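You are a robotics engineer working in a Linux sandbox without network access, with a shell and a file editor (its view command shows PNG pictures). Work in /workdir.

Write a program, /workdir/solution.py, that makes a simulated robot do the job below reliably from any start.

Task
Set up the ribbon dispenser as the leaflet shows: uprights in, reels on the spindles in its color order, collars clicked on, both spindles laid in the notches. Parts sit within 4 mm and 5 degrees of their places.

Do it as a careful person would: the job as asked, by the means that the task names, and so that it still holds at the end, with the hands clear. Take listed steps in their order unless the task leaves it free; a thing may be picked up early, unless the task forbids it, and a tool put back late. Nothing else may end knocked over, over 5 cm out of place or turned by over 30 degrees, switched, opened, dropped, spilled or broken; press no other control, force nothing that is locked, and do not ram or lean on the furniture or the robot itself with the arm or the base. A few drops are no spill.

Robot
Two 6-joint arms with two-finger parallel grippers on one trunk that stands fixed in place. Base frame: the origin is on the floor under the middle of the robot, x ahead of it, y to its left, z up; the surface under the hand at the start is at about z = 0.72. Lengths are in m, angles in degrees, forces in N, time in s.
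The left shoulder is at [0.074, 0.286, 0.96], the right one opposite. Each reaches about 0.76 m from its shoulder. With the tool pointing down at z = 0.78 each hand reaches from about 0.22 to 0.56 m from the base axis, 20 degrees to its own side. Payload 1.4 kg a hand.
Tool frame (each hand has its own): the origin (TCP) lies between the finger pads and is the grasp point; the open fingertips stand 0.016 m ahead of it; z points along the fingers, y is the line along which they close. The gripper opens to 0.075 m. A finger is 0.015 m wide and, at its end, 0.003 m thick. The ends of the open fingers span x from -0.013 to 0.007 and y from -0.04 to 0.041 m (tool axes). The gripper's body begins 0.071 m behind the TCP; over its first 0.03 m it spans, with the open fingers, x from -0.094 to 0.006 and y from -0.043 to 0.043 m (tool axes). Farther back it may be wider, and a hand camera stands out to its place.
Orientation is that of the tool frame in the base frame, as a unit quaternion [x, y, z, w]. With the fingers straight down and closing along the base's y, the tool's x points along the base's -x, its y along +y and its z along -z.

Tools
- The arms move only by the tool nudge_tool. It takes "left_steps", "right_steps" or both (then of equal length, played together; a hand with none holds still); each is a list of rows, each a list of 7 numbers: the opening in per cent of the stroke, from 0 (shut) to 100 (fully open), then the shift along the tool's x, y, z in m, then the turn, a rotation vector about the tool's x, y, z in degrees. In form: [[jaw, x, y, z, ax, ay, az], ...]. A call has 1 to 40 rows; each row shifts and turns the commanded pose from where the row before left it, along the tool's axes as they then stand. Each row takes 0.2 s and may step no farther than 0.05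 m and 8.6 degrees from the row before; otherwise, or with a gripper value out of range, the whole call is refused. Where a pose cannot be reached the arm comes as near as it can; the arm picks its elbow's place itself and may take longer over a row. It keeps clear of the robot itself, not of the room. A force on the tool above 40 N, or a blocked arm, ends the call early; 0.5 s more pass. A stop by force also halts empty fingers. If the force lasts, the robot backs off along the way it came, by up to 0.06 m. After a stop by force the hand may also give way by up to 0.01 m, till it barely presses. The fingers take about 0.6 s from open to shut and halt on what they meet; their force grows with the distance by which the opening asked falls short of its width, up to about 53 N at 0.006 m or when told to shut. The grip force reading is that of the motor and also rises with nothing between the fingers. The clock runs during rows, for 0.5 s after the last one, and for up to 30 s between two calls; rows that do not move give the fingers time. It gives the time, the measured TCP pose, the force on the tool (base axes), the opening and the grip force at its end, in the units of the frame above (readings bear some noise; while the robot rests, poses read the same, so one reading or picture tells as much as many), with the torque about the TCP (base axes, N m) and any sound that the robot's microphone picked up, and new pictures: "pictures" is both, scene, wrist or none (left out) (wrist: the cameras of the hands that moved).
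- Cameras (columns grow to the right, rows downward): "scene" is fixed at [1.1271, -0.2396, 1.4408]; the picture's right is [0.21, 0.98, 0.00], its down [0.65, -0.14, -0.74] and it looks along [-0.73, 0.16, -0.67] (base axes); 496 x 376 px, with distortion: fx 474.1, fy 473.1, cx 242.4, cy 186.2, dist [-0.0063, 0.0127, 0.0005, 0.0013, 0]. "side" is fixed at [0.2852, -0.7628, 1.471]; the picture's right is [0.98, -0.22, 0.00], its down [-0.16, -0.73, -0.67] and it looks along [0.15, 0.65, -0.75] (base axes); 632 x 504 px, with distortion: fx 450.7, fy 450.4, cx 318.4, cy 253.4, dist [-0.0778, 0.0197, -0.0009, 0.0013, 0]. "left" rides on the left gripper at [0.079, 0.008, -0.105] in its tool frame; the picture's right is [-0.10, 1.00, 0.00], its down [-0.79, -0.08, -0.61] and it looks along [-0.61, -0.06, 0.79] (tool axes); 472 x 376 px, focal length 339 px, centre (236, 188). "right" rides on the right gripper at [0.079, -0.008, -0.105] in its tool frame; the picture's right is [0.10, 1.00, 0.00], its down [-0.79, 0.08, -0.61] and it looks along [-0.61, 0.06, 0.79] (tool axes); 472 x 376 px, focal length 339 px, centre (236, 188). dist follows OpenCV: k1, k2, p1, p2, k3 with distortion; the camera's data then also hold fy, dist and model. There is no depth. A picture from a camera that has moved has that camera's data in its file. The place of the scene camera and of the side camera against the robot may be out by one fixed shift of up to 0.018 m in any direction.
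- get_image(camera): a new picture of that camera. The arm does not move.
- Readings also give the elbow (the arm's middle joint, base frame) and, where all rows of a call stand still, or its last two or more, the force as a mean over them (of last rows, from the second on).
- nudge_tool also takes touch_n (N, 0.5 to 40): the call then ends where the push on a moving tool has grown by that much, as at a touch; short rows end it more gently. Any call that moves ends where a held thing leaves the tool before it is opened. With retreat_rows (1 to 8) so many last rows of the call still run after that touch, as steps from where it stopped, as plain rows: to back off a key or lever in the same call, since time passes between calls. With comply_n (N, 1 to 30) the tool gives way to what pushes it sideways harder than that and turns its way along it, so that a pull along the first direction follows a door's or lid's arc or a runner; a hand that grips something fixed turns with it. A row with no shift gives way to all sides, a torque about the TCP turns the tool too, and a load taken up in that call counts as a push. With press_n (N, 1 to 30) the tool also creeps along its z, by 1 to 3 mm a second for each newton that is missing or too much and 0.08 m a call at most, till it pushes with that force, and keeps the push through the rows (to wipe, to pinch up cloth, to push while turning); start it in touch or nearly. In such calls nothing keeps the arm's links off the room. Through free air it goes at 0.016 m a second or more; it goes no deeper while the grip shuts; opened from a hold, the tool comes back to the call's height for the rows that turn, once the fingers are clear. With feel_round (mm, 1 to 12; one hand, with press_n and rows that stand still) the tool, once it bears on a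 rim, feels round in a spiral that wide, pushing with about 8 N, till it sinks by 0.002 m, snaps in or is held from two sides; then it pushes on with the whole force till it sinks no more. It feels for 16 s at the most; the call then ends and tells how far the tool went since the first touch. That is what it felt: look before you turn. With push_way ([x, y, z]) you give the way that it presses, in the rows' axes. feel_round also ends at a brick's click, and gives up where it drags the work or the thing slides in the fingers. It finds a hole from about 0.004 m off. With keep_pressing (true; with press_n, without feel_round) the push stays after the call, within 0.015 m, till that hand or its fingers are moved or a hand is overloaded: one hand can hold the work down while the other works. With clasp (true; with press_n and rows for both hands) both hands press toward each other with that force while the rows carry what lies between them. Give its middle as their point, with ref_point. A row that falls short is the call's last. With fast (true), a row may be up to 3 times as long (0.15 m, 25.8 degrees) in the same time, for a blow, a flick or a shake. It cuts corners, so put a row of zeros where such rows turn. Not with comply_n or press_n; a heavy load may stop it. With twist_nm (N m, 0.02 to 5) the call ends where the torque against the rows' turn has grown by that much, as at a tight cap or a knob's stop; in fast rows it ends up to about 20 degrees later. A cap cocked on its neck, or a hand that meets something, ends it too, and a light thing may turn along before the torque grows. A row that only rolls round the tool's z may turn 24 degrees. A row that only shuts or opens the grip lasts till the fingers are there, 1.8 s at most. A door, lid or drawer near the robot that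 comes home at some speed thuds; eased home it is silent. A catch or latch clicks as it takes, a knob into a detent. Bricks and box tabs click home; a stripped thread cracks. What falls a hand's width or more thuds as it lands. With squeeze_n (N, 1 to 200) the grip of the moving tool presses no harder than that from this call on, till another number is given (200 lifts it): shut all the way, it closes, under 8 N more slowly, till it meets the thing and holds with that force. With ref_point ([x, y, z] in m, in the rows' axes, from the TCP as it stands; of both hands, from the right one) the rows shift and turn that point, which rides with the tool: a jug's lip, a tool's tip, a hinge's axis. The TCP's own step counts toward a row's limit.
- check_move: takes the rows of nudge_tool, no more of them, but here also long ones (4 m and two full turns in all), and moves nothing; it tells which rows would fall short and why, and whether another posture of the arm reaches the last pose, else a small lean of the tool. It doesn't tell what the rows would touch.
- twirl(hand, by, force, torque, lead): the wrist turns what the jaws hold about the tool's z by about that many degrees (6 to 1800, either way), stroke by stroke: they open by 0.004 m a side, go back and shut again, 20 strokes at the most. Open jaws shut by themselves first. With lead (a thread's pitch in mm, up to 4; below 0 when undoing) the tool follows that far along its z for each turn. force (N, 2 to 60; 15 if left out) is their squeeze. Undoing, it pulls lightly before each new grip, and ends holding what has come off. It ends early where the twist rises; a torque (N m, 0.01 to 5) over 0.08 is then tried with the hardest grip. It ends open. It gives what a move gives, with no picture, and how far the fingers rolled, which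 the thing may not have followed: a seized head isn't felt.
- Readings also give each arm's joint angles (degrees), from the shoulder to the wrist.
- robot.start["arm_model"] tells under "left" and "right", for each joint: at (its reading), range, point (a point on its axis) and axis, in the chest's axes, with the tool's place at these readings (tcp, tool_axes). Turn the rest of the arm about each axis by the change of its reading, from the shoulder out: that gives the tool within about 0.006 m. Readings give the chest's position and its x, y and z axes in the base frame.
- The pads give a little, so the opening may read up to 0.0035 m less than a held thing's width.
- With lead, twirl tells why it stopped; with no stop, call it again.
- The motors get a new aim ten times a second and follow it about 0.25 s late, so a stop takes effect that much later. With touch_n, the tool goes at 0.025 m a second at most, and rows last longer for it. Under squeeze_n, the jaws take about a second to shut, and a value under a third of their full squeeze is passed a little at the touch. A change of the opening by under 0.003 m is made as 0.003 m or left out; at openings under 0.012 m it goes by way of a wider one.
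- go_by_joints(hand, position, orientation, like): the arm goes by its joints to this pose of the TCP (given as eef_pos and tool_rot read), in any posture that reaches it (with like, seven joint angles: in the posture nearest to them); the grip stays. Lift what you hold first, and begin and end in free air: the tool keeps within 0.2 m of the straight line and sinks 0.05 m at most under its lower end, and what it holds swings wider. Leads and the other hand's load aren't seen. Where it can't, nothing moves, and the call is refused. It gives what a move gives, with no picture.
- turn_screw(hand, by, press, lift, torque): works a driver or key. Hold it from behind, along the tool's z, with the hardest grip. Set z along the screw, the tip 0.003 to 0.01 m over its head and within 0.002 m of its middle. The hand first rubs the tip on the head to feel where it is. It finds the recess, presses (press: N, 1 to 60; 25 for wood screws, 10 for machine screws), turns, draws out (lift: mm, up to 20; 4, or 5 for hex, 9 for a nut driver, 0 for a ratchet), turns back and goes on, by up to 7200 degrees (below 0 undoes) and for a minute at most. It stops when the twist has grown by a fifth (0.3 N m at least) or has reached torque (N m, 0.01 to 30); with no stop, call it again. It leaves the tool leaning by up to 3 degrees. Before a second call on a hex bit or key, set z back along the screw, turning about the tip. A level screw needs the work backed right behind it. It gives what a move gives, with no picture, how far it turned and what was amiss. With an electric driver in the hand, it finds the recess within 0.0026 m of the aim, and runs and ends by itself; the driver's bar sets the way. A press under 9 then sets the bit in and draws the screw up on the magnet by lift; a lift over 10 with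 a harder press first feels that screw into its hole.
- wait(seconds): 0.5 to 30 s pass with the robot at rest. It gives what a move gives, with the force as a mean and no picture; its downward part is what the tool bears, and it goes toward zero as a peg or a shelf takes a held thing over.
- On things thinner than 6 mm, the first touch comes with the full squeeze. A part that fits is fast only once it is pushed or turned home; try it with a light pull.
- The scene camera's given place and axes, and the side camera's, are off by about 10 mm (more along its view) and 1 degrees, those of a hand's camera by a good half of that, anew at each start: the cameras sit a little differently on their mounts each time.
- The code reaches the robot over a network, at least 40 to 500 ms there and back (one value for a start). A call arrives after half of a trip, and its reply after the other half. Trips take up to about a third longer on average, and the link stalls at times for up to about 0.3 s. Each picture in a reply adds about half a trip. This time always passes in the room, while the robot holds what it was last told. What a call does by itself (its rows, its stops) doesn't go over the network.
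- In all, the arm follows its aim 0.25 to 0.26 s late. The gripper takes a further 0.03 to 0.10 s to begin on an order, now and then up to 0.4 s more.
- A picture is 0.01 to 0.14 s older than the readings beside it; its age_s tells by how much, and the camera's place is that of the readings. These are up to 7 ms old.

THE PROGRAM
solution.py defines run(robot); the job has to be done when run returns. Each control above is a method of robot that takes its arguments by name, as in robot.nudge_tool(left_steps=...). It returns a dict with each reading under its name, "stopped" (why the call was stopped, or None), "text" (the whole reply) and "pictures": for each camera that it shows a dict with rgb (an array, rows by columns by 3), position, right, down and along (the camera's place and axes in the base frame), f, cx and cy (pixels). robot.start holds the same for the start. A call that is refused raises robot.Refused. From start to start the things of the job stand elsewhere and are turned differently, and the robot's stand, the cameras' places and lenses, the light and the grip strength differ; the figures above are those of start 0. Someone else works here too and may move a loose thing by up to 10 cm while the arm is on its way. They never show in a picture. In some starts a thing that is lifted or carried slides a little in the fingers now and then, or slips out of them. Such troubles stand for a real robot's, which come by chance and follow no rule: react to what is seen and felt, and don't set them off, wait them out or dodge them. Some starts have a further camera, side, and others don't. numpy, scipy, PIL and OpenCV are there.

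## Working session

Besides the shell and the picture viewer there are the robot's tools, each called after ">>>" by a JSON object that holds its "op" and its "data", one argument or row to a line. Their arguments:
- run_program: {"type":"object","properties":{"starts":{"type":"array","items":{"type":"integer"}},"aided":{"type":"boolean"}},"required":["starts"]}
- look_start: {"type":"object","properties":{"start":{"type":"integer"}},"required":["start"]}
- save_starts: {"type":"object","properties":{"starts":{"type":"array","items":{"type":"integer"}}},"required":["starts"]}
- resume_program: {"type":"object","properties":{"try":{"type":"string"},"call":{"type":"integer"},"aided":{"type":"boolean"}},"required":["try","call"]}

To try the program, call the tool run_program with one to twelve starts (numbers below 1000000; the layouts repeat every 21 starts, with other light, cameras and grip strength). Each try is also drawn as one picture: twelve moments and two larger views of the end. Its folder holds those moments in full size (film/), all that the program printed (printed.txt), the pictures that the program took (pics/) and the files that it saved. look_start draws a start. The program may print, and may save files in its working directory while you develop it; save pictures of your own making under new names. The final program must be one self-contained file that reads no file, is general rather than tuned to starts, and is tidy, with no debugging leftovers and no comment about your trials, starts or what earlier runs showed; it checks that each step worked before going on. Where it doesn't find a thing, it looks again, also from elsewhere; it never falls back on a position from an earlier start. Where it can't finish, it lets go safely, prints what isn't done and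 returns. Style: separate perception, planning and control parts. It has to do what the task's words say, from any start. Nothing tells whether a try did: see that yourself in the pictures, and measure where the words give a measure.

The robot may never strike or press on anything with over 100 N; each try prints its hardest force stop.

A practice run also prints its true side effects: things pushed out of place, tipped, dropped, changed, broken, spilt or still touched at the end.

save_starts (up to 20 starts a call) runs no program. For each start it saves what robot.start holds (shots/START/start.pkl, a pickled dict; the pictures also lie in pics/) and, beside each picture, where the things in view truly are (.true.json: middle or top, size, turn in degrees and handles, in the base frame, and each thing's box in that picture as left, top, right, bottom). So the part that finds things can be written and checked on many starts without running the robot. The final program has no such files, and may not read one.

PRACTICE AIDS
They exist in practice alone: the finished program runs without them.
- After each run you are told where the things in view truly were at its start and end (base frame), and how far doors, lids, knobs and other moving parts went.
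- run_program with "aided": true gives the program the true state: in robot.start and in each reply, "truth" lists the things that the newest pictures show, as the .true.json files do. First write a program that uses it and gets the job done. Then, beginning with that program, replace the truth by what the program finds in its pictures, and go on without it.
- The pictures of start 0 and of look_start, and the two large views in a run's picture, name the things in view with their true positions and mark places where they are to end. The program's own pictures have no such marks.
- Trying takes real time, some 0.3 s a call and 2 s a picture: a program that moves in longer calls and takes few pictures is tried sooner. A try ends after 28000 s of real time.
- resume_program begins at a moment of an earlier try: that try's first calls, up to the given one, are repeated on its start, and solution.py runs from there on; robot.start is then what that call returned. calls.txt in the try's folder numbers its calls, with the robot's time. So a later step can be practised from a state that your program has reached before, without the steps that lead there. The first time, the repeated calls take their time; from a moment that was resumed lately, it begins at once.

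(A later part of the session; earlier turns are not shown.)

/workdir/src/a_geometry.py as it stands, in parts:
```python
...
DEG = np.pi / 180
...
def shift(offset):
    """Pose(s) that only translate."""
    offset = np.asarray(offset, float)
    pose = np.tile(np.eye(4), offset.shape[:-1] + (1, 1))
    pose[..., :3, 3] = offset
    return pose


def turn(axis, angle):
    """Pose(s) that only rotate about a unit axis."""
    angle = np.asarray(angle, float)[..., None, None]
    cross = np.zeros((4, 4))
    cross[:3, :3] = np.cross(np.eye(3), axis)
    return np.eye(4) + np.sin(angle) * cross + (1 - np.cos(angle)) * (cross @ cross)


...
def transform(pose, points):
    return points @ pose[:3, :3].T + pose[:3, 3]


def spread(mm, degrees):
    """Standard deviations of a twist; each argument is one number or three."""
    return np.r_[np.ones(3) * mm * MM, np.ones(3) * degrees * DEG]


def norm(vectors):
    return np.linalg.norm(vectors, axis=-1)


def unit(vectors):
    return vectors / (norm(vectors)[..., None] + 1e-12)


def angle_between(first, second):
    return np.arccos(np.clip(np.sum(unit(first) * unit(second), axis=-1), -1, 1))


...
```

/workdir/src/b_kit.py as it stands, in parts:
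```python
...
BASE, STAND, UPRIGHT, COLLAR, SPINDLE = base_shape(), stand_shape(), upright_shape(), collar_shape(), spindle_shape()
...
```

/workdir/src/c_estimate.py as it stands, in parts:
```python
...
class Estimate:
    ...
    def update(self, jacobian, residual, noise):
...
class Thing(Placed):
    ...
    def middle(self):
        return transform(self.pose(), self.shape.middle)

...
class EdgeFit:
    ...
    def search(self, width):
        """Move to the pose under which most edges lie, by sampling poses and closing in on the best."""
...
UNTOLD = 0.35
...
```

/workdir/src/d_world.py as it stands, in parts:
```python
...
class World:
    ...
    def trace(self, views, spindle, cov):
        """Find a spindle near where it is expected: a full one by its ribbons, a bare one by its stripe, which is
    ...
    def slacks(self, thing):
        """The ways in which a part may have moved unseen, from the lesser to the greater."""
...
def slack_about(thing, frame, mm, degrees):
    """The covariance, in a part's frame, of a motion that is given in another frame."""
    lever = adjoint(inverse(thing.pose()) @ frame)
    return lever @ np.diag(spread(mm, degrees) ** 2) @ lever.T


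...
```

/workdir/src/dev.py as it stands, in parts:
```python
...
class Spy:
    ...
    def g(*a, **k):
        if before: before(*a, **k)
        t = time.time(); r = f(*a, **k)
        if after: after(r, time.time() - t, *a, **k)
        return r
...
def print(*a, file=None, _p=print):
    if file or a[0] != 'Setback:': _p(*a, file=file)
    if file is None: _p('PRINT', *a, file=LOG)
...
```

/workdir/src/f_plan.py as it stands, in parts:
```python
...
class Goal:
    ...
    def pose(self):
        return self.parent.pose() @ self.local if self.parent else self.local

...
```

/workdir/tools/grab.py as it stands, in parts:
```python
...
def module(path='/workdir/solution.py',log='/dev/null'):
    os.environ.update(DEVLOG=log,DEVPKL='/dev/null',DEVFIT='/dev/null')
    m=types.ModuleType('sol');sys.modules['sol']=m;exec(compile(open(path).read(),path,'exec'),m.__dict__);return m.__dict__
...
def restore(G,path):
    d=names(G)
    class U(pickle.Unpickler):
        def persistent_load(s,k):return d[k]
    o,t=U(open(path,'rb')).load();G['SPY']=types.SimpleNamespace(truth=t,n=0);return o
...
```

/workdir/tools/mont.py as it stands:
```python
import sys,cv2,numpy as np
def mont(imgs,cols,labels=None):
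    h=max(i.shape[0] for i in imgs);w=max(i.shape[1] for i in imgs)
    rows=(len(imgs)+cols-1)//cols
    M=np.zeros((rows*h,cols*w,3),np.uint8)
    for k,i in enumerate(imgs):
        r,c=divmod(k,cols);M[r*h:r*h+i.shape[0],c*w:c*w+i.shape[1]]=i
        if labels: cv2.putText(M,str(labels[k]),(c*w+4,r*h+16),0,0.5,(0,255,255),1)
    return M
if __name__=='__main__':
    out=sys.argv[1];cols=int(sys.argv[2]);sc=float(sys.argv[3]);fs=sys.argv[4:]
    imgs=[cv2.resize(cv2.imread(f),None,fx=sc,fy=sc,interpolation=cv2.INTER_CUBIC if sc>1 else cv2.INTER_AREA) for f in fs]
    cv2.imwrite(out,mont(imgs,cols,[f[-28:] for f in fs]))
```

```bash
cd /workdir && pgrep -f graball; ls /tmp/g/rb | wc -l; sed -n '/^class Placed/,/^class Arm/p' src/c_estimate.py; sed -n '/^class EdgeFit/,/def measurement/p' src/c_estimate.py
```

```text
8890
8892
131
class Placed:
    """Something with an uncertain pose on its parent: a hand, another thing, or (None) the room."""

    def __init__(self, estimate, pose, sigmas):
        self.estimate, self.parent, self.local = estimate, None, pose
        self.sigmas = sigmas
        self.span = estimate.enrol(self, sigmas)

    def correct(self, step):
        self.local = self.local @ from_twist(step)

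    def place(self, local, sigmas, parent=None):
        self.parent, self.local, self.sigmas = parent, local, sigmas
        self.estimate.forget(self.span, sigmas)

    def loosen(self, cov):
        self.estimate.cov[self.span, self.span] += cov

    def pose(self):
        return self.parent.pose() @ self.local if self.parent else self.local

    def jacobian(self):
        own = self.estimate.widen(self.span, adjoint(self.pose()))
        return own + self.parent.jacobian() if self.parent else own

    def rests_on(self, other):
        return self is other or self.parent is other or (isinstance(self.parent, Placed) and self.parent.rests_on(other))


class Thing(Placed):
    """A part of the kit. It is lost while its place is not known; misses counts the views in a row that should have
    shown it and did not; it is confirmed once a view has shown it where it was last put."""

    def __init__(self, estimate, name, shape):
        super().__init__(estimate, np.eye(4), spread(1, 1))
        self.name, self.tone, self.shape, self.grips, self.grip = name, name.split()[0], shape, shape.grips, None
        self.lost, self.misses, self.confirmed, self.last_seen = True, 0, False, None

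    def place(self, local, sigmas, parent=None):
        super().place(local, sigmas, parent)
        self.lost, self.misses, self.confirmed = False, 0, False

    def lose(self):
        self.place(self.pose(), self.sigmas)
        self.lost, self.last_seen = True, self.middle()

    def doubted(self):
        return self.misses >= 2

    def known(self):
        return not self.lost and (not isinstance(self.parent, Thing) or self.parent.known())

    def middle(self):
        return transform(self.pose(), self.shape.middle)

    def solids(self):
        return self.shape.solids @ inverse(self.pose())


# ======================================================================================================================
# Perception: pictures, and fitting a shape's edges to them
# ======================================================================================================================

# Brightness and two colour differences, from red, green and blue.
OPPONENTS = np.array([[0.33, 0.8, -0.45], [0.34, 0.0, 0.9], [0.33, -0.8, -0.45]], np.float32)


def given_pose(picture):
    pose = shift(picture["position"])
    pose[:3, :3] = Rotation.from_matrix(np.c_[picture["right"], picture["down"], picture["along"]]).as_matrix()
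    return pose


def sample(image, pixels, method=cv2.INTER_LINEAR, border=cv2.BORDER_REPLICATE):
    pixels = np.clip(pixels, -1e4, 1e4).astype(np.float32)
    return cv2.remap(image, pixels[..., 0], pixels[..., 1], method, borderMode=border)


class View:
    """One picture, with the camera that took it: a hand's, or one that is fixed in the room."""

    def __init__(self, picture, camera, arms):
        self.camera = camera
        self.stance = camera.stance if camera in arms else None
        self.rgb = np.ascontiguousarray(picture["rgb"])
        self.channels = cv2.GaussianBlur(self.rgb.astype(np.float32), (0, 0), 0.6) @ OPPONENTS
        logs = np.log(cv2.GaussianBlur(self.rgb.astype(np.float32), (0, 0), 0.8) + 6)
        self.tones, self.warmth = np.dstack([logs.mean(axis=2), -np.diff(logs)]), logs[..., 0] - logs[..., 2]
        self.focal = np.array([picture["f"], picture.get("fy", picture["f"])])
        self.centre = np.array([picture["cx"], picture["cy"]]) - 0.5
        self.distortion = picture.get("dist")
        self.clear = np.pad(np.ones(np.subtract(self.rgb.shape[:2], 6), np.uint8), 3)
        for arm in arms:
            if arm is not camera:
                self.mask_arm(arm)
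        self.mask_fingers()

    def pose(self):
        return self.camera.pose(self.stance) @ self.camera.mount if self.stance else self.camera.pose()

    def jacobian(self):
        return self.camera.jacobian(self.stance) if self.stance else self.camera.jacobian()

    def project(self, points):
        """Pixels of points given in the camera's frame; far outside the picture for those that it cannot see."""
        flat = np.clip(points[..., :2] / np.maximum(points[..., 2:], 1e-6), -50, 50)
        if self.distortion is not None:
            k1, k2, p1, p2, k3 = self.distortion
            x, y = flat[..., 0], flat[..., 1]
            square = x * x + y * y
            radial = 1 + square * (k1 + square * (k2 + square * k3))
            bent = np.stack([x * radial + 2 * p1 * x * y + p2 * (square + 2 * x * x),
                             y * radial + 2 * p2 * x * y + p1 * (square + 2 * y * y)], axis=-1)
            flat = np.where(square[..., None] < 1.3, bent, flat)
        return flat * self.focal + self.centre

    def pixels(self, points):
        return self.project(transform(inverse(self.pose()), points))

    def shows(self, pixels):
        return sample(self.open, pixels, cv2.INTER_NEAREST, cv2.BORDER_CONSTANT) > 0

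    def mask_arm(self, arm):
        balls = arm.model.balls(arm.stance.opening)
        centres = place_balls(inverse(self.pose()) @ arm.true_frames(arm.stance.posture, 0.0)[0], balls)
        for centre, pixel, radius in zip(centres, self.project(centres), balls[:, 4]):
            if centre[2] > 0.5 * norm(centre):
                size = (radius + 3 * MM) * self.focal[0] * norm(centre) / centre[2] ** 2
                cv2.circle(self.clear, (int(pixel[0]), int(pixel[1])), int(size) + 2, 0, -1)

    def mask_fingers(self):
        """Leave open only those pixels that show neither an arm nor the camera's own gripper."""
        self.open = self.clear.copy()
        if not self.stance:
            return
        root = np.array([[-60, 0, -75], [6.5, 0, -85], [6.5, 27, -85], [6.5, 27, -61]]) * MM
        finger = np.r_[FINGER_OUTLINE, root] + self.stance.opening / 2 * Y
        rail = np.array([[6.5, -65, -58], [6.5, 65, -58], [6.5, 65, -100], [6.5, -65, -100]]) * MM
        for outline in (finger, finger * [1, -1, 1], rail):
            corners = self.project(transform(inverse(self.camera.mount), outline)).round().astype(np.int32)
            cv2.fillPoly(self.open, [corners], 0)
            cv2.polylines(self.open, [corners], True, 0, 7)

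    def edge_strength(self, pixels, normals, signs, offsets):
        """How strong an edge is at each offset (half a pixel apart) along each normal, from 0 up."""
        offsets = np.r_[offsets[0] - [1, 0.5], offsets, offsets[-1] + [0.5, 1]]
        line = pixels[:, None] + normals[:, None] * offsets[:, None]
        along = (normals[:, ::-1] * [1, -1])[:, None]
        profiles = sum(sample(self.channels, line + along * aside, cv2.INTER_CUBIC) for aside in (-1, 0, 1)) / 3
        slope = (profiles[:, 4:] + profiles[:, 3:-1] - profiles[:, 1:-3] - profiles[:, :-4]) / 2
        strength = norm(slope) / (profiles[..., 0].mean(axis=1, keepdims=True) + 40)
        wrong_way = slope[..., 0] * signs[:, None] < 0
        return strength * np.where(wrong_way, 0.1, 1) * self.shows(line[:, 2:-2])


def hidden(eye, points, solids):
    """Which points have one of the solids between them and the eye."""
    if not len(solids):
        return np.zeros(len(points), bool)
    at_eye = solids[..., :3] @ eye + solids[..., 3] + 0.25 * MM
    at_points = np.einsum("sfa,na->nsf", solids[..., :3], points) + solids[..., 3] + 0.25 * MM
    crossing = at_eye / np.where(at_eye == at_points, 1e-12, at_eye - at_points)
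    entry = np.where(at_eye >= at_points, crossing, 0).max(axis=-1).clip(min=0)
    leaving = np.where(at_eye < at_points, crossing, 1).min(axis=-1).clip(max=1)
    return (entry < leaving).any(axis=-1)


class EdgeFit:
    """Fits a shape's pose in a camera's frame to the edges in its picture.

    Afterwards, amount tells how much of the shape's edges should show (in pairs of pixels), share how many of those
    were found, and information how well they fix the pose.
    """

    FAINT = 0.03
    # By how many pixels edges are found off their places: one by one, all together, and all together on chrome.
    SCATTER, BIAS, GLOSSY_BIAS = 0.35, 0.14, 0.3

    def __init__(self, view, shape, pose, cov, screens=()):
        self.view, self.shape, self.screens = view, shape, screens
        self.prior, self.cov = pose, cov + np.diag(spread(0.02, 0.02) ** 2)
        self.pose, self.information, self.share, self.amount = pose, np.zeros((6, 6)), 0.0, 0.0
        for width in (1.0, 0.4, 0.2):
            if self.linearise():
                self.search(width)
        for reach in (2.5, 2.0, 2.0):
            if self.linearise():
                self.refine(reach)

    def linearise(self):
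        """Find the visible edges, and how each moves across itself with the pose."""
        eye = inverse(self.pose)[:3, 3]
        edges = self.shape.edges(eye)
        edges = edges[self.view.shows(self.view.project(transform(self.pose, edges[None, :, :3])))[0]]
        edges = edges[~hidden(eye, edges[:, :3], self.shape.solids)]
        edges = edges[~hidden(np.zeros(3), transform(self.pose, edges[:, :3]), self.screens)]
        points, small = edges[:, :3], 1e-5
        self.pixels = self.view.project(transform(self.pose, points))

        def flow(motion):
            return (self.view.project(transform(self.pose, points + small * motion)) - self.pixels) / small

        pieces = flow(edges[:, 3:6])
        self.normals = unit(pieces)[:, ::-1] * [1, -1]
        self.weights = np.minimum(norm(pieces) / 2, 1.5)
        self.signs = np.sign(np.sum(flow(edges[:, 6:]) * self.normals, axis=1))
        motions = [X, Y, Z] + [np.cross(axis, points) for axis in (X, Y, Z)]
        self.slopes = np.array([np.sum(flow(motion) * self.normals, axis=1) for motion in motions]).T
        self.amount = self.weights.sum()
        return len(points) >= 6

    def search(self, width):
        """Move to the pose under which most edges lie, by sampling poses and closing in on the best."""
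        cov = self.cov * width ** 2
        reach = min(3 * np.sqrt(np.sum(self.slopes @ cov * self.slopes, axis=1).mean()), 60)
        if reach < 1.5:
            return
        offsets = np.arange(-np.ceil(reach), np.ceil(reach) + 0.1, 0.5)
        strength = self.view.edge_strength(self.pixels, self.normals, self.signs, offsets)
        strength = strength / (strength + 4 * self.FAINT)
        here, stiffness = twist_between(self.prior, self.pose), inverse(self.cov)
        rows, mean, dice = np.arange(len(strength)), np.zeros(6), np.random.default_rng(0)
        for blur in np.geomspace(max(reach / 5, 1.0), 1.0, 7):
            smooth = np.pad(ndimage.gaussian_filter1d(strength, blur, axis=1), ((0, 0), (1, 1)))
            steps = mean + dice.standard_normal((500, 6)) @ np.linalg.cholesky(cov).T
            columns = np.clip(np.rint((steps @ self.slopes.T - offsets[0]) * 2) + 1, 0, len(offsets) + 1).astype(int)
            scores = smooth[rows, columns] @ self.weights / self.amount
            scores -= 0.002 * np.sum((here + steps) @ stiffness * (here + steps), axis=1)
            best = steps[np.argsort(-scores)[:35]]
            mean, cov = best.mean(axis=0), 1.2 * np.cov(best.T) + 0.05 * cov
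        self.pose = self.pose @ from_twist(mean)

    def refine(self, reach):
        """Pull the edges onto the nearest ones in the picture."""
        offsets = np.arange(-reach, reach + 0.1, 0.5)
        strength = self.view.edge_strength(self.pixels, self.normals, self.signs, offsets)
        before, peak, after = strength[:, :-2], strength[:, 1:-1], strength[:, 2:]
        merit = np.sqrt(peak) * np.exp(-0.5 * (offsets[1:-1] / (0.7 * reach)) ** 2)
        merit *= (peak >= before) & (peak > after) & (peak > self.FAINT) & (np.minimum(before, after) > 0)
        pick = np.arange(len(merit)), merit.argmax(axis=1)
        gaps = offsets[1:-1][pick[1]] + 0.25 * (after - before)[pick] / ((2 * peak - before - after)[pick] + 1e-6)
        found = merit[pick] > 0
        gaps = np.where(found, gaps, 0)
        trust = self.weights * found / (self.SCATTER ** 2 + (0.8 * self.FAINT / (peak[pick] + 1e-6)) ** 2)
        here, stiffness, step = twist_between(self.prior, self.pose), inverse(self.cov), np.zeros(6)
        for scale in (1.5, 1.0, 0.7, 0.6):
            weights = trust / (1 + ((gaps - self.slopes @ step) / scale) ** 2) ** 2
            self.information = self.slopes.T @ (self.slopes * weights[:, None])
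            step = np.linalg.solve(self.information + stiffness, self.slopes.T @ (weights * gaps) - stiffness @ here)
        self.share = self.weights @ (found & (np.abs(gaps - self.slopes @ step) < 0.8)) / self.amount
        self.pose = self.pose @ from_twist(step)

    def surprise(self):
        """By how many standard deviations the fit lies off the expected pose."""
        step, noise = self.measurement()
        return np.sqrt(step @ np.linalg.solve(self.cov + noise, step))

    def measurement(self):
        """What the picture alone tells: the twist from the expected pose, and its covariance."""
        stiffness, step = inverse(self.cov), twist_between(self.prior, self.pose)
        noise = inverse(self.information + 0.01 * stiffness)
        bias = self.GLOSSY_BIAS if self.shape is SPINDLE else self.BIAS
        return step + noise @ stiffness @ step, (4 + self.amount * (bias / self.SCATTER) ** 2) * noise


# What a spot counts for where a picture cannot tell whether a part is there.
UNTOLD = 0.35


def stripe_pairs():
    """A bare spindle mirrors the table at its sides, and shows only as a cool stripe. These are pairs of points, on the
    stripe and beside it; each point is given across the line of sight, toward the eye and along the spindle."""
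    head, tip = STUB_LENGTH + HEAD_HEIGHT / 2, SPINDLE_LENGTH
    pairs = [[[0, 0, z], [side * 0.009, 0, z]] for z in np.linspace(ROD_START + 0.012, tip - 0.006, 20) for side in (-1, 1)]
    pairs += 3 * [[[side * 0.009, 0, head], [side * 0.022, 0, head]] for side in (-1, 1)]
    pairs += [np.outer([end - way * gap, end + way * gap], Z)
              for end, way in ((0, -1), (tip, 1)) for gap in (0.003, 0.005, 0.008)]
    return np.array(pairs)


def ribbon_pairs(level):
    """Such pairs of points on and beside the ribbon of a reel that has so many others between it and the head."""
    middle, pairs = (ROD_START + (level + 0.5) * (REEL_HEIGHT + 0.4 * MM)) * Z, []
    for side, gap, place in itertools.product((-1, 1), (0, 3 * MM), (-1, 0, 1)):
        outward, rim = unit(0.8 * place * X + Y), middle + side * REEL_HEIGHT / 2 * Z
        pairs.append([middle + side * (RIBBON_RADIUS + way * (gap + 2 * MM)) * X + place * 7 * MM * Z for way in (-1, 1)])
        pairs.append([rim + RIBBON_RADIUS * outward - side * (gap + 6 * MM) * Z, rim + REEL_RADIUS * outward + side * gap * Z])
    return np.array(pairs)


def trace_spindle(sights, pose, cov):
    """The pose of a spindle, near a given one, under which most pairs of points show their contrast, and the share of
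    those that do; None if too few are in view. A sight is a view, an image of it, pairs and the solids that may hide them."""
    def points(view, pairs, steps):
        across, toward, along = pairs.reshape(-1, 3).T[..., None]
        axes = unit((Z + np.cross(steps[:, 3:], Z)) @ pose[:3, :3].T)[:, None]
        line = transform(pose, steps[:, :3])[:, None] + axes * along
        aside = unit(np.cross(axes, line - view.pose()[:3, 3]))
        return line + across * aside + toward * np.cross(axes, aside)

    free = [~hidden(view.pose()[:3, 3], points(view, pairs, np.zeros((1, 6)))[0, ::2], screens)
            for view, _, pairs, screens in sights]
    mean, scatter, stiffness, dice = np.zeros(6), cov, np.linalg.pinv(cov, 1e-9), np.random.default_rng(0)
    for _ in range(7):
        steps, found, amount, telling = dice.multivariate_normal(mean, scatter, 600, check_valid="ignore"), 0.0, 0, 0
        for (view, image, pairs, _), unhidden in zip(sights, free):
            pixels = view.pixels(points(view, pairs, steps))
            values, shown = np.atleast_3d(sample(image, pixels)), view.shows(pixels)
            contrasts = np.clip(np.fmax.reduce(values[:, ::2] - values[:, 1::2], axis=2) - 0.2, 0, 1)
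            shown = shown[:, ::2] & shown[:, 1::2] & unhidden
            found += np.sum(np.nan_to_num(contrasts, nan=UNTOLD) * shown, axis=1)
            amount, telling = amount + shown.sum(axis=1), telling + np.sum(shown & np.isfinite(contrasts), axis=1)
        shares = found / (amount + 5)
        best = np.argsort(0.004 * np.sum(steps @ stiffness * steps, axis=1) - shares)[:40]
        mean, scatter = steps[best].mean(axis=0), 1.2 * np.cov(steps[best].T) + 0.05 * scatter
    return pose @ from_twist(mean), shares[best].mean() if telling[best].mean() > 20 else None


class Fingers:
    """The outline of a gripper's fingers at some opening, as a shape to fit."""

    solids = ()

    def __init__(self, opening):
        self.outlines = [(FINGER_OUTLINE + opening / 2 * Y) * [1, sign, 1] for sign in (1, -1)]

    def edges(self, _):
        edges = []
        for corners, outside in zip(self.outlines, (Y, -Y)):
            for start, end, brighter in zip(corners, corners[1:], (outside, outside, Z, -outside, -outside)):
                edges.append(line_edge(0.92 * start + 0.08 * end, 0.08 * start + 0.92 * end, brighter))
        return np.concatenate(edges)


def find_mount(arm, views):
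    """Find where a hand's camera truly sits, from the fingers in its pictures."""
    for view in views:
        view.open = view.clear
    tool = inverse(arm.mount)
    lever = adjoint(arm.mount)
    cov = lever @ np.diag(spread([4.5, 4.5, 8], 0.45) ** 2) @ lever.T
    fits = [EdgeFit(view, Fingers(view.stance.opening), tool, cov) for view in views]
    start = max(fits, key=lambda fit: fit.share).pose
    fits = [EdgeFit(view, Fingers(view.stance.opening), start, 0.05 * cov) for view in views]
    fits = [fit for fit in fits if fit.share > 0.5]
    information = sum(fit.information for fit in fits) + inverse(cov)
    pull = sum(fit.information @ twist_between(start, fit.pose) for fit in fits) + inverse(cov) @ twist_between(start, tool)
    arm.mount = inverse(start @ from_twist(np.linalg.solve(information, pull)))
    for view in views:
        view.mask_fingers()


class EdgeFit:
    """Fits a shape's pose in a camera's frame to the edges in its picture.

    Afterwards, amount tells how much of the shape's edges should show (in pairs of pixels), share how many of those
    were found, and information how well they fix the pose.
    """

    FAINT = 0.03
    # By how many pixels edges are found off their places: one by one, all together, and all together on chrome.
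    SCATTER, BIAS, GLOSSY_BIAS = 0.35, 0.14, 0.3

    def __init__(self, view, shape, pose, cov, screens=()):
        self.view, self.shape, self.screens = view, shape, screens
        self.prior, self.cov = pose, cov + np.diag(spread(0.02, 0.02) ** 2)
        self.pose, self.information, self.share, self.amount = pose, np.zeros((6, 6)), 0.0, 0.0
        for width in (1.0, 0.4, 0.2):
            if self.linearise():
                self.search(width)
        for reach in (2.5, 2.0, 2.0):
            if self.linearise():
                self.refine(reach)

    def linearise(self):
        """Find the visible edges, and how each moves across itself with the pose."""
        eye = inverse(self.pose)[:3, 3]
        edges = self.shape.edges(eye)
        edges = edges[self.view.shows(self.view.project(transform(self.pose, edges[None, :, :3])))[0]]
        edges = edges[~hidden(eye, edges[:, :3], self.shape.solids)]
        edges = edges[~hidden(np.zeros(3), transform(self.pose, edges[:, :3]), self.screens)]
        points, small = edges[:, :3], 1e-5
        self.pixels = self.view.project(transform(self.pose, points))

        def flow(motion):
            return (self.view.project(transform(self.pose, points + small * motion)) - self.pixels) / small

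        pieces = flow(edges[:, 3:6])
        self.normals = unit(pieces)[:, ::-1] * [1, -1]
        self.weights = np.minimum(norm(pieces) / 2, 1.5)
        self.signs = np.sign(np.sum(flow(edges[:, 6:]) * self.normals, axis=1))
        motions = [X, Y, Z] + [np.cross(axis, points) for axis in (X, Y, Z)]
        self.slopes = np.array([np.sum(flow(motion) * self.normals, axis=1) for motion in motions]).T
        self.amount = self.weights.sum()
        return len(points) >= 6

    def search(self, width):
        """Move to the pose under which most edges lie, by sampling poses and closing in on the best."""
        cov = self.cov * width ** 2
        reach = min(3 * np.sqrt(np.sum(self.slopes @ cov * self.slopes, axis=1).mean()), 60)
        if reach < 1.5:
            return
        offsets = np.arange(-np.ceil(reach), np.ceil(reach) + 0.1, 0.5)
        strength = self.view.edge_strength(self.pixels, self.normals, self.signs, offsets)
        strength = strength / (strength + 4 * self.FAINT)
        here, stiffness = twist_between(self.prior, self.pose), inverse(self.cov)
        rows, mean, dice = np.arange(len(strength)), np.zeros(6), np.random.default_rng(0)
        for blur in np.geomspace(max(reach / 5, 1.0), 1.0, 7):
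            smooth = np.pad(ndimage.gaussian_filter1d(strength, blur, axis=1), ((0, 0), (1, 1)))
            steps = mean + dice.standard_normal((500, 6)) @ np.linalg.cholesky(cov).T
            columns = np.clip(np.rint((steps @ self.slopes.T - offsets[0]) * 2) + 1, 0, len(offsets) + 1).astype(int)
            scores = smooth[rows, columns] @ self.weights / self.amount
            scores -= 0.002 * np.sum((here + steps) @ stiffness * (here + steps), axis=1)
            best = steps[np.argsort(-scores)[:35]]
            mean, cov = best.mean(axis=0), 1.2 * np.cov(best.T) + 0.05 * cov
        self.pose = self.pose @ from_twist(mean)

    def refine(self, reach):
        """Pull the edges onto the nearest ones in the picture."""
        offsets = np.arange(-reach, reach + 0.1, 0.5)
        strength = self.view.edge_strength(self.pixels, self.normals, self.signs, offsets)
        before, peak, after = strength[:, :-2], strength[:, 1:-1], strength[:, 2:]
        merit = np.sqrt(peak) * np.exp(-0.5 * (offsets[1:-1] / (0.7 * reach)) ** 2)
        merit *= (peak >= before) & (peak > after) & (peak > self.FAINT) & (np.minimum(before, after) > 0)
        pick = np.arange(len(merit)), merit.argmax(axis=1)
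        gaps = offsets[1:-1][pick[1]] + 0.25 * (after - before)[pick] / ((2 * peak - before - after)[pick] + 1e-6)
        found = merit[pick] > 0
        gaps = np.where(found, gaps, 0)
        trust = self.weights * found / (self.SCATTER ** 2 + (0.8 * self.FAINT / (peak[pick] + 1e-6)) ** 2)
        here, stiffness, step = twist_between(self.prior, self.pose), inverse(self.cov), np.zeros(6)
        for scale in (1.5, 1.0, 0.7, 0.6):
            weights = trust / (1 + ((gaps - self.slopes @ step) / scale) ** 2) ** 2
            self.information = self.slopes.T @ (self.slopes * weights[:, None])
            step = np.linalg.solve(self.information + stiffness, self.slopes.T @ (weights * gaps) - stiffness @ here)
        self.share = self.weights @ (found & (np.abs(gaps - self.slopes @ step) < 0.8)) / self.amount
        self.pose = self.pose @ from_twist(step)

    def surprise(self):
        """By how many standard deviations the fit lies off the expected pose."""
        step, noise = self.measurement()
        return np.sqrt(step @ np.linalg.solve(self.cov + noise, step))

    def measurement(self):
```

```bash
cd /workdir && python3 tools/pv.py runs/022_start126 '483,484,485,552,553,564' 3 1.0; cp v/a.jpg v/a1.jpg; python3 tools/pv.py runs/022_start127 '455,456,469' 3 1.0; python3 -c "
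import cv2,numpy as np
cv2.imwrite('v/a.jpg',np.vstack([cv2.imread('v/a1.jpg'),cv2.imread('v/a.jpg')]))"
```

```text
(no output)
```

View /workdir/v/a.jpg

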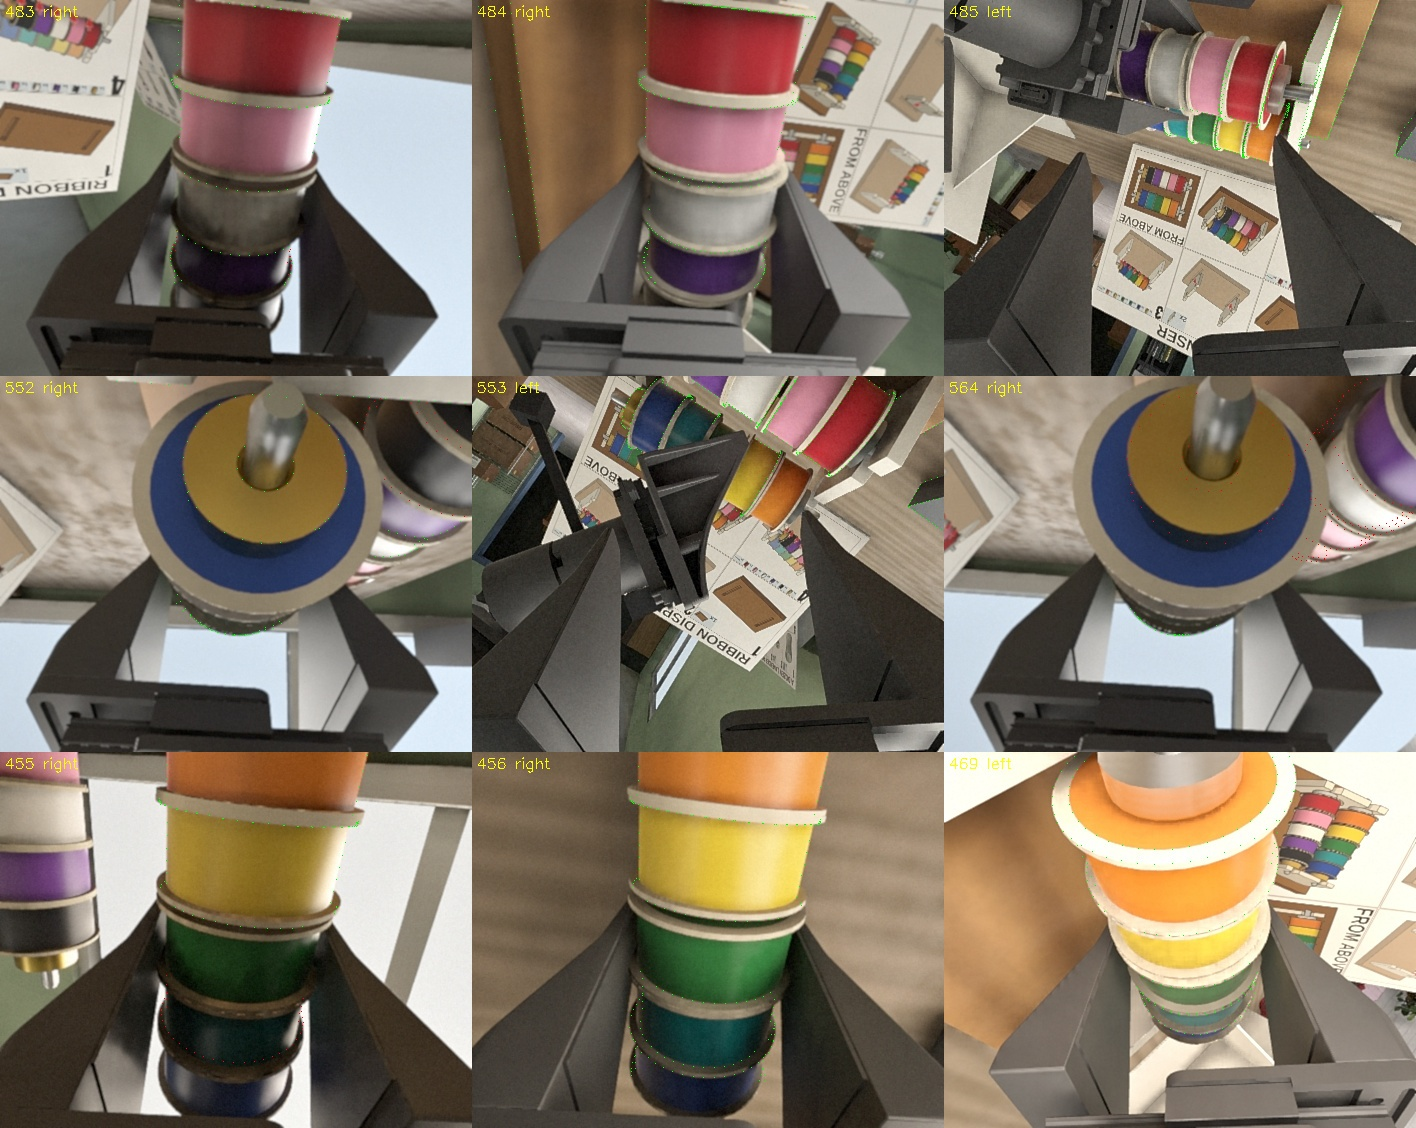

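```bash
cd /workdir && ./ed <<'E'
sub('c','''    mean, scatter, stiffness, dice = np.zeros(6), cov, np.linalg.pinv(cov, 1e-9), np.random.default_rng(0)
    for _ in range(7):
        steps, found, amount, telling = dice.multivariate_normal(mean, scatter, 600, check_valid="ignore"), 0.0, 0, 0
''','''    mean, scatter, stiffness, dice = np.zeros(6), cov, np.linalg.pinv(cov, 1e-9), np.random.default_rng(0)
    for _ in range(7):
        steps = np.r_[np.zeros((1, 6)), dice.multivariate_normal(mean, scatter, 600, check_valid="ignore")]
        found = amount = telling = 0
''')
sub('c','''            found += np.sum(np.nan_to_num(contrasts, nan=UNTOLD) * shown, axis=1)''','''            found = found + np.sum(np.nan_to_num(contrasts, nan=UNTOLD) * shown, axis=1)''')
sub('c',"shares = found / (amount + 5)","shares = found / (np.maximum(amount, 0.9 * amount[0]) + 5)")
E
cat > tools/t56.py <<'E'
from grab import *
import glob
G=module();globals().update({k:v for k,v in G.items() if k not in('print','__name__')})
def err(t,pose):
    c=[x for x in G['SPY'].truth if x['name'].endswith('spindle')];m=transform(pose,SPINDLE.middle)
    if not c:return '?'
    x=min(c,key=lambda x:norm(x['centre']-m));return '%2.0f/%2.0f'%(norm(m-x['centre'])*1e3,abs(x['tilt']-angle_between(pose[:3,2],Z)/DEG))
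for p in sorted(glob.glob('/tmp/g/rb/*.pkl')):
    w,v,s=restore(G,p)
    if (s.parent is v.camera)!=(sys.argv[1]=='own') or s.parent not in w.arms:continue
    o=[p[12:-4],'%.2f'%abs(unit(s.middle()-v.pose()[:3,3])@s.pose()[:3,2]),err(s,s.pose()),'%.2f'%(w.trace([v],s,0.2*w.slacks(s)[0])[1] or 0)]
    L=s.local
    for d in (np.eye(4),shift(0.026*X),shift(0.01*Z),turn(Y,14*DEG)):
        s.local=d@L;cov=slack_about(s,s.parent.pose(),[5,1.5,5],[1,8,1])+np.diag(spread([0,0,25],0)**2)
        u=w.trace([v],s,0.2*w.slacks(s)[0])[1];P,sh=w.trace([v],s,cov);o.append('| %.2f %.2f %s'%(u or 0,sh or 0,err(s,P)))
    print(*o)
E
python3 tools/t56.py own | sed 's/0\././g'
```

```text
2527 solution.py
126_448 .96  5/ 3 .13 | .13 .18 19/12 | .02 .20 14/ 6 | .10 .17  8/ 1 | .04 .15  6/ 3
126_551 .97  6/ 0 .12 | .12 .22 14/18 | .07 .20 56/ 6 | .06 .26 18/13 | .03 .17  4/ 2
126_552 .96  4/ 1 .15 | .15 .18  6/ 3 | .05 .22 62/ 3 | .11 .29 20/16 | .05 .16  4/ 1
126_564 .96  3/ 1 .14 | .14 .19  3/ 2 | .05 .20 56/16 | .11 .24 22/16 | .03 .16  3/ 0
126_576 .96  2/ 1 .14 | .14 .20  9/ 9 | .05 .20 57/15 | .10 .19 15/ 8 | .03 .16  3/ 0
126_588 .96  2/ 1 .13 | .13 .22 13/14 | .05 .18 58/10 | .09 .24 21/16 | .03 .16  2/ 1
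126_603 .96  4/ 1 .12 | .12 .20  2/ 1 | .05 .19 56/11 | .10 .29 24/18 | .03 .16  9/ 5
126_622 .96  3/ 0 .14 | .14 .19  3/ 2 | .03 .19 34/13 | .09 .21 19/12 | .03 .17  2/ 0
126_638 .96  3/ 0 .16 | .16 .21  5/ 2 | .03 .19 56/13 | .09 .28 22/17 | .03 .16  7/ 4
126_641 .96  4/ 0 .14 | .14 .17  4/ 1 | .04 .20 13/ 7 | .12 .20 13/ 6 | .03 .14  3/ 1
126_653 .71  4/ 1 .42 | .42 .51  5/ 1 | .03 .51  5/ 1 | .11 .49  7/ 1 | .19 .51  6/ 2
126_654 .75  2/ 2 .41 | .41 .48 16/11 | .06 .48 16/12 | .29 .41 12/ 6 | .11 .44  6/ 3
127_456 .43  2/ 0 .70 | .70 .72  3/ 6 | .00 .77  7/12 | .41 .70  3/ 3 | .39 .70  2/ 2
127_468 .84  2/ 0 .35 | .35 .35  7/ 4 | .09 .36 14/ 6 | .21 .36 14/ 6 | .08 .36  1/ 3
127_469 .82  1/ 2 .36 | .36 .39 11/ 4 | .11 .41 16/ 5 | .19 .40 16/ 5 | .13 .39 10/ 4
127_473 .95 20/21 .03 | .03 .20 13/ 7 | .05 .12 25/23 | .11 .12 18/15 | .04 .16 21/28
127_487 .84  2/ 1 .35 | .35 .38 12/ 5 | .09 .37 13/ 5 | .20 .38 13/ 5 | .09 .36  6/ 4
127_488 .82  3/ 0 .35 | .35 .38 11/ 4 | .07 .38 11/ 4 | .16 .38 12/ 4 | .15 .36  2/ 2
127_492 .88 32/17 .04 | .04 .14 18/13 | .00 .11 26/24 | .06 .12 23/21 | .03 .12 24/22
127_506 .83  2/ 0 .36 | .36 .42 11/ 5 | .06 .42 12/ 6 | .23 .42 12/ 6 | .07 .41 11/ 6
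127_507 .83  4/ 1 .34 | .34 .41 12/ 5 | .06 .43 13/ 5 | .19 .42 13/ 5 | .15 .41 12/ 5
127_511 .94 26/22 .08 | .08 .13 15/10 | .03 .11 28/28 | .06 .11 25/25 | .07 .12 25/25
127_525 .84  2/ 1 .36 | .36 .37  2/ 2 | .06 .37 17/ 6 | .21 .39 17/ 7 | .10 .37  2/ 2
127_526 .84  3/ 0 .36 | .36 .40 17/ 5 | .07 .39 18/ 5 | .20 .40 18/ 5 | .13 .39 15/ 5
127_530 .94 26/22 .09 | .09 .14 18/12 | .00 .10 31/30 | .07 .12 24/22 | .05 .13 25/23
129_484 .45  6/ 1 .69 | .69 .76  6/ 4 | .00 .77  7/ 5 | .41 .64  4/ 1 | .37 .66  4/ 1
129_496 .70  5/ 0 .55 | .55 .57  6/ 1 | .00 .58  6/ 0 | .24 .55  8/ 0 | .25 .55  8/ 1
129_497 .68  9/ 2 .53 | .53 .54  6/ 0 | .01 .56  6/ 1 | .35 .50 16/ 8 | .30 .52  9/ 1
129_524 .36  5/ 1 .69 | .69 .81  6/ 7 | .02 .84  4/ 8 | .38 .68  8/ 5 | .39 .72  6/ 5
133_542 .46  3/ 0 .73 | .73 .82  3/ 6 | .01 .85  5/ 9 | .42 .76  3/ 6 | .38 .71  3/ 5
133_554 .84  2/ 0 .37 | .37 .44  5/ 4 | .07 .44  5/ 5 | .22 .44  5/ 4 | .10 .44  4/ 5
133_555 .82  5/ 0 .40 | .40 .44 11/ 5 | .07 .43 12/ 6 | .11 .43 12/ 6 | .10 .42  2/ 3
133_559 .92 20/16 .10 | .10 .35  3/ 3 | .04 .15 17/11 | .11 .22  5/ 3 | .03 .13 14/16
133_573 .83  4/ 0 .43 | .43 .43  4/ 3 | .08 .43 11/ 4 | .23 .43 11/ 4 | .10 .43  3/ 3
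133_574 .82  3/ 1 .40 | .40 .45  8/ 5 | .07 .44 11/ 5 | .24 .44 11/ 5 | .13 .44  6/ 5
133_578 .90 21/15 .10 | .10 .35  3/ 2 | .01 .15 17/11 | .09 .32  2/ 2 | .05 .13 14/10
133_592 .83  2/ 1 .43 | .43 .46  6/ 3 | .08 .46  6/ 3 | .22 .46  6/ 3 | .13 .46  6/ 4
133_593 .83  5/ 0 .41 | .41 .43  3/ 3 | .08 .43 13/ 5 | .25 .43 15/ 6 | .13 .43  2/ 3
133_597 .96 11/20 .12 | .12 .39  2/ 3 | .03 .19 16/13 | .10 .39  2/ 3 | .09 .15 17/20
133_617 .83  4/ 0 .40 | .40 .41 13/ 5 | .10 .41 13/ 6 | .23 .42 14/ 6 | .12 .41 11/ 6
133_618 .82  4/ 0 .39 | .39 .44  8/ 4 | .07 .44  9/ 4 | .18 .44  9/ 4 | .12 .43  6/ 4
133_622 .90 20/13 .14 | .14 .37  4/ 2 | .02 .16 17/11 | .12 .33  5/ 4 | .05 .20 10/ 5
134_531 .44  4/ 0 .67 | .67 .76  4/ 9 | .02 .78  6/11 | .50 .68  7/ 4 | .28 .69  3/ 1
134_543 .60  3/ 0 .66 | .66 .67  5/ 8 | .01 .68  5/ 8 | .43 .66  4/ 2 | .28 .67  3/ 2
134_544 .60  4/ 1 .68 | .68 .69  3/ 1 | .02 .69  3/ 1 | .43 .69  4/ 1 | .29 .68  3/ 1
134_572 .26  6/ 0 .80 | .80 .83  6/ 2 | .00 .82  6/ 2 | .54 .77  3/ 3 | .48 .80  6/ 1
134_589 .27  4/ 6 .76 | .76 .79  4/ 9 | .02 .80  8/11 | .51 .72  3/ 4 | .53 .76  4/ 4
146_414 .43  3/ 1 .78 | .78 .88  3/ 7 | .01 .87  4/ 6 | .54 .76  5/ 2 | .37 .77  3/ 2
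146_430 .44  3/ 1 .78 | .78 .84  3/ 2 | .01 .87  5/ 7 | .44 .74  6/ 3 | .38 .71  3/ 2
146_450 .41  2/ 0 .74 | .74 .84  3/ 6 | .00 .86  4/ 7 | .39 .73  5/ 2 | .38 .73  3/ 2
```

```bash
cd /workdir && ./s 140 520 640 'route|see .*reel |see (stand|upright)|see collar|see base True [0-9.()]* n' | awk '/lack/{l=$0;getline n;print n" <"l;next}1' | grep -v "^#[0-9]* [lr] [1-9] .*w7[45]\|^ lack" | cut -c1-140 | head -100
```

```text
#520 l 1 [680 42 807] F[2 -1 -3] w56 g35 
#521 l 1 [679 43 804] F[-13 4 -1] w56 g34  < lack [1 -3.8 6.1]
#522 l 1 [680 43 805] F[4 -2 -2] w56 g34  < lack [2.6 -3.4 8.6]
#523 l 1 [679 43 805] F[3 -1 -1] w56 g34  < lack [1.4 -4.2 7.5]
#524 l 1 [678 43 805] F[0 -0 -3] w56 g34  < lack [2.7 -4.3 7.9]
#525 l 1 [679 45 805] F[10 -6 -4] w56 g34  < lack [2.9 -3.8 8]
#526 l 5 [679 45 805] F[-0 0 -0] w56 g34  < lack [2.8 -4.7 7.4]
#527 l 8 [680 44 804] F[-3 0 0] w56 g34  H[-1.9 4.1 -5.1]
#528 l 9 [679 45 801] F[-6 1 2] w56 g34  H[-2.9 4.7 -7.9]
#529 l 6 [683 40 800] F[-4 1 2] w56 g34  H[2 1.5 -9.2]
#530 l 5 [684 41 800] F[1 -1 3] w56 g34  H[2.2 2.1 -8.5]
#531 l 7 [682 39 801] F[2 -1 2] w56 g34  H[0.4 0.4 -7.1]
#532 l 6 [679 45 802] F[3 -2 0] w56 g34  H[-3.1 3.6 -6.5]
 BLOCKED
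#533 l 12 [678 46 815] F[1 -0 -2] w56 g33 PIC
#534 get_image {'camera': 'right'}
 see base True 0.69(1.5) 0.67(1.4) 0.80(0.6) n139 moved [0 0.2 -0] 0.0d err[1.6 1.1 -0.2] 
 trace spindle True 0.89 0.89 moved [0 0 0] err[1.4 3.3 -0.8] tilt92/91
#535 l 4 [675 46 805] F[-2 0 -0] w56 g34 
#536 l 1 [675 46 805] F[3 -1 -2] w56 g34  < lack [3.8 -8.1 10]
#537 l 1 [676 46 804] F[3 -0 -3] w56 g34  < lack [4.1 -6.8 10.5]
PRINT Setback: the left hand does not get to its place < lack [3.7 -6.7 10.5]
#538 l 4 [669 49 811] F[-4 1 -3] w56 g33 
#539 r 26 [311 -415 1103] F[-1 1 -2] w74 
#540 l 16 [418 -31 763] F[1 -0 -1] w56 g34 PIC
 see base True 0.65(1.3) 0.90(1.5) n52 moved [1.1 -2 -0] 0.0d err[2.2 -1.4 -0.2] 
#541 l 5 [417 -32 744] F[0 0 -0] w56 g34  < lack [2.6 -4.4 4.3]
#542 l 4 [420 -34 742] F[-1 2 0] w56 g33  < lack [3.3 -3.7 3.3]
 see base True 0.62(1.5) 0.61(1.4) n153 moved [1.3 1.8 0] 0.0d err[2 1.2 -0.2] 
SURE? spindle 0 False
#545 l 24 [322 412 1099] F[2 -1 1] w75 
#546 r 20 [391 -91 935] F[-3 -4 -2] w74 PIC
 trace spindle True 0.76 0.76 moved [0.7 0.5 0] err[0.1 1 -1.4] tilt90/90
 PLAN spindle w58 at [420.4 -38.4 746.9] -0.08 0.1s left pitch 140 h91 direct
#547 r 19 [311 -417 1103] F[1 0 2] w74 
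#548 l 24 [390 -24 790] F[0 -1 1] w75 PIC
#553 l 2 [422 -33 739] F[-0 0 0] w55 g30  < lack [-0.2 -0.5 0.4]
#554 l 9 [415 -25 761] F[-0 -0 -3] w55 g30 PIC
 see base True 0.62(1.5) 0.81(1.4) n49 moved [1.5 -2.7 -0] 0.0d err[3.5 -0.8 -0.2] 
#555 l 15 [671 43 816] F[-5 1 -0] w55 g30 PIC
#556 r 27 [589 -56 930] F[0 -0 1] w74 PIC < lack [15.7 -1.1 4]
 trace spindle True 0.79 0.81 moved [0 0 0] err[0.4 0.8 -0.1] tilt96/96
#557 l 7 [683 39 808] F[-0 -0 -0] w55 g30 
#558 l 1 [681 38 806] F[-14 6 -0] w55 g30  < lack [0.2 -1.5 6.2]
#559 l 1 [681 39 806] F[-11 4 -1] w55 g31  < lack [1.1 -2.5 8.1]
#560 l 1 [681 40 806] F[1 0 -1] w55 g31  < lack [1.6 -2.5 8]
#561 l 1 [678 39 804] F[16 -5 -4] w55 g30  < lack [1.3 -4.2 7.7]
#562 l 1 [678 41 803] F[3 -0 -3] w55 g31  < lack [3.6 -3.2 10.3]
PRINT Setback: the left hand does not get to its place < lack [4 -4.3 11.1]
#563 l 4 [673 43 811] F[-12 4 -1] w55 g31 
#564 r 26 [311 -417 1102] F[4 -0 2] w74 
#565 l 14 [418 -30 761] F[0 -0 -1] w55 g31 PIC
#566 l 5 [417 -33 746] F[-4 7 1] w55 g30  < lack [3.8 -8.2 10.9]
#567 l 4 [420 -36 744] F[0 0 -0] w55 g31  < lack [4.4 -1.8 3]
SURE? spindle 0 False
#570 l 24 [318 414 1101] F[0 -0 -1] w74 
#571 r 20 [389 -94 934] F[-1 -1 -0] w74 PIC
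 trace spindle True 0.78 0.78 moved [0 0 0] err[0.3 1.9 -1.5] tilt90/90
 PLAN spindle w58 at [419.7 -42.2 746.7] -0.21 0.1s right pitch 110 h92 direct
#572 r 17 [402 -54 804] F[-5 -2 1] w74 PIC
#578 r 2 [418 -45 746] F[-2 -1 1] w55 g34  < lack [0.2 0.5 -0.7]
#579 r 9 [412 -49 771] F[0 0 -3] w55 g33 PIC
#580 r 18 [674 31 813] F[-7 -3 -0] w55 g33 PIC
#581 l 21 [600 72 916] F[3 -0 0] w74 PIC < lack [11.7 5.2 14.9]
 trace spindle True 0.49 0.60 moved [-5.1 -9.6 6.2] err[-6.2 -6.3 7.4] tilt92/90
#582 r 4 [684 35 801] F[-3 -1 -0] w55 g33 
#583 r 1 [686 39 808] F[1 -0 -1] w55 g34  < lack [2.3 6.7 13.7]
#584 r 1 [684 40 805] F[-6 -3 1] w55 g34  < lack [0.3 3.3 7.4]
#585 r 1 [684 39 804] F[1 0 -2] w55 g33  < lack [2.5 2.2 10]
#586 r 1 [683 38 803] F[2 0 -2] w55 g33  < lack [3.6 2.1 10.9]
PRINT Setback: the right hand does not get to its place < lack [4.5 3.2 12.6]
#587 r 4 [674 35 802] F[-9 -5 -1] w55 g33 
#588 l 20 [319 411 1104] F[2 -0 3] w74 
#589 r 18 [414 -45 767] F[-1 -0 -0] w55 g33 PIC
#590 r 4 [416 -44 755] F[1 0 -1] w55 g34  < lack [4.2 3.4 8.3]
#591 r 5 [419 -42 751] F[-8 -6 2] w55 g34  < lack [2.6 2.4 -1.7]
SURE? spindle 0 False
#594 r 16 [394 -85 929] F[0 -0 -0] w75 PIC
 trace spindle True 0.77 0.77 moved [0 0 0] err[2.3 -0.3 -0.1] tilt90/90
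 PLAN spindle w58 at [421.8 -35.3 746.8] -0.32 0.1s left pitch 140 h91 direct
#595 r 19 [312 -417 1105] F[1 0 1] w75 
#596 l 24 [390 -22 789] F[-0 0 0] w74 PIC
#601 l 2 [422 -30 739] F[-1 0 1] w56 g31  < lack [-0.5 -0.1 -0.5]
#602 l 9 [414 -21 762] F[3 -5 -6] w56 g31 PIC
#603 l 15 [670 43 818] F[-2 0 -0] w56 g30 PIC
 see base True 0.76(0.2) 0.72(0.1) 0.72(0.1) n44  err[0.2 1.3 -0.2] 
#604 r 27 [585 -56 928] F[-5 -2 0] w75 PIC < lack [12.6 -1.7 4.3]
 see base True 0.61(0.8) 0.73(1.4) 0.69(0.5) n143 moved [-2.9 2.7 0] 0.0d err[-1.8 3.2 -0.2] 
 trace spindle True 0.83 0.84 moved [0 0 0] err[0.6 1 -0.5] tilt94/95
#605 l 6 [678 41 806] F[-4 1 1] w56 g32 
#606 l 1 [678 41 807] F[14 -7 -5] w56 g31  < lack [1.3 -1.5 10.1]
#607 l 1 [676 42 807] F[4 -2 -2] w56 g31  < lack [1.6 -1.8 9.1]
#608 l 1 [676 42 807] F[7 -3 -2] w56 g31  < lack [3.1 -2.6 9.3]
#609 l 1 [676 43 806] F[-4 0 -3] w56 g31  < lack [3 -3.1 8.4]
#610 l 1 [676 44 808] F[13 -5 -4] w56 g31  < lack [3.5 -4 9.3]
#611 l 1 [676 45 806] F[-8 2 -2] w56 g30  < lack [3.7 -4.9 7.5]
#612 l 1 [676 45 808] F[14 -6 -5] w56 g31  < lack [3.6 -5.5 9.5]
#613 l 1 [676 45 808] F[3 -1 -1] w56 g30  < lack [3.3 -5.4 7.6]
#614 l 1 [676 45 808] F[3 -2 -2] w56 g30  < lack [2.8 -5.3 7.9]
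```

```bash
cd /workdir && sed -n '/^class Arm:/,/^class Placed/p' src/c_estimate.py | sed -n '/def reading_for/,/^$/p'; cat > tools/t57.py <<'E'
import re,glob,numpy as np,collections
D=collections.defaultdict(list)
for f in glob.glob('/workdir/runs/02[02]_start*/dev.txt'):
    cur=None
    for l in open(f):
        m=re.search(r'PLAN (.*?) w(\d+)',l)
        if m:cur=m[1].split()[-1]+m[2]
        m=re.match(r'#\d+ t\d+ . nu (\d+) \[.*?\] F \[(.*?)\] w([\d.]+) g(\d+) PIC',l)
        if m:D[(cur if int(m[4])>10 else 'free'),int(m[1])>12].append(float(m[2].split()[2]))
for k,v in sorted(D.items()):print(k,len(v),'%.2f %.2f'%(np.mean(v),np.std(v)))
E
python3 tools/t57.py
```

```text
    def reading_for(self, tool, slack=0.0):
        """The posture that the motors read when the tool truly has this pose, or comes as near to it as it can."""
        low, high = np.maximum(self.model.low, [-9, -9, 21 * DEG, -9, -9, -9]), self.model.high
        posture = np.clip(self.model.solve(tool, np.inf) - self.zero_errors(), low, high)
        weights = np.array([1, 1, 1, 0.1, 0.1, 0.1])
        for stride in (0.15, 0.15, 0.08, 0.04, 0.02):
            frames, _ = self.true_frames(posture, slack)
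            joints = np.array([adjoint(inverse(frames[6]) @ frame)[:, 3:] @ axis * weights
                               for frame, axis in zip(frames, self.model.axes)]).T
            bounds = np.maximum(low - posture, -stride), np.minimum(high - posture, stride)
            posture = posture + lsq_linear(joints, twist_between(frames[6], tool) * weights, bounds, "bvls").x
        return posture

('collar0', False) 16 0.19 1.18
('collar0', True) 4 0.40 0.41
('collar31', False) 44 -1.39 1.24
('collar31', True) 36 -0.00 1.44
('free', False) 1251 -0.17 1.25
('free', True) 1252 0.29 1.37
('reel0', False) 61 -0.08 1.12
('reel0', True) 11 0.52 0.61
('reel58', False) 264 -1.48 1.00
('reel58', True) 237 -0.05 1.38
('spindle10', False) 75 -1.95 0.95
('spindle10', True) 58 0.21 0.96
('spindle58', False) 68 -3.35 1.03
('spindle58', True) 66 -1.66 0.84
('upright10', False) 47 -1.69 0.79
('upright10', True) 37 -0.58 0.84
('upright66', False) 2 -1.15 0.05
```

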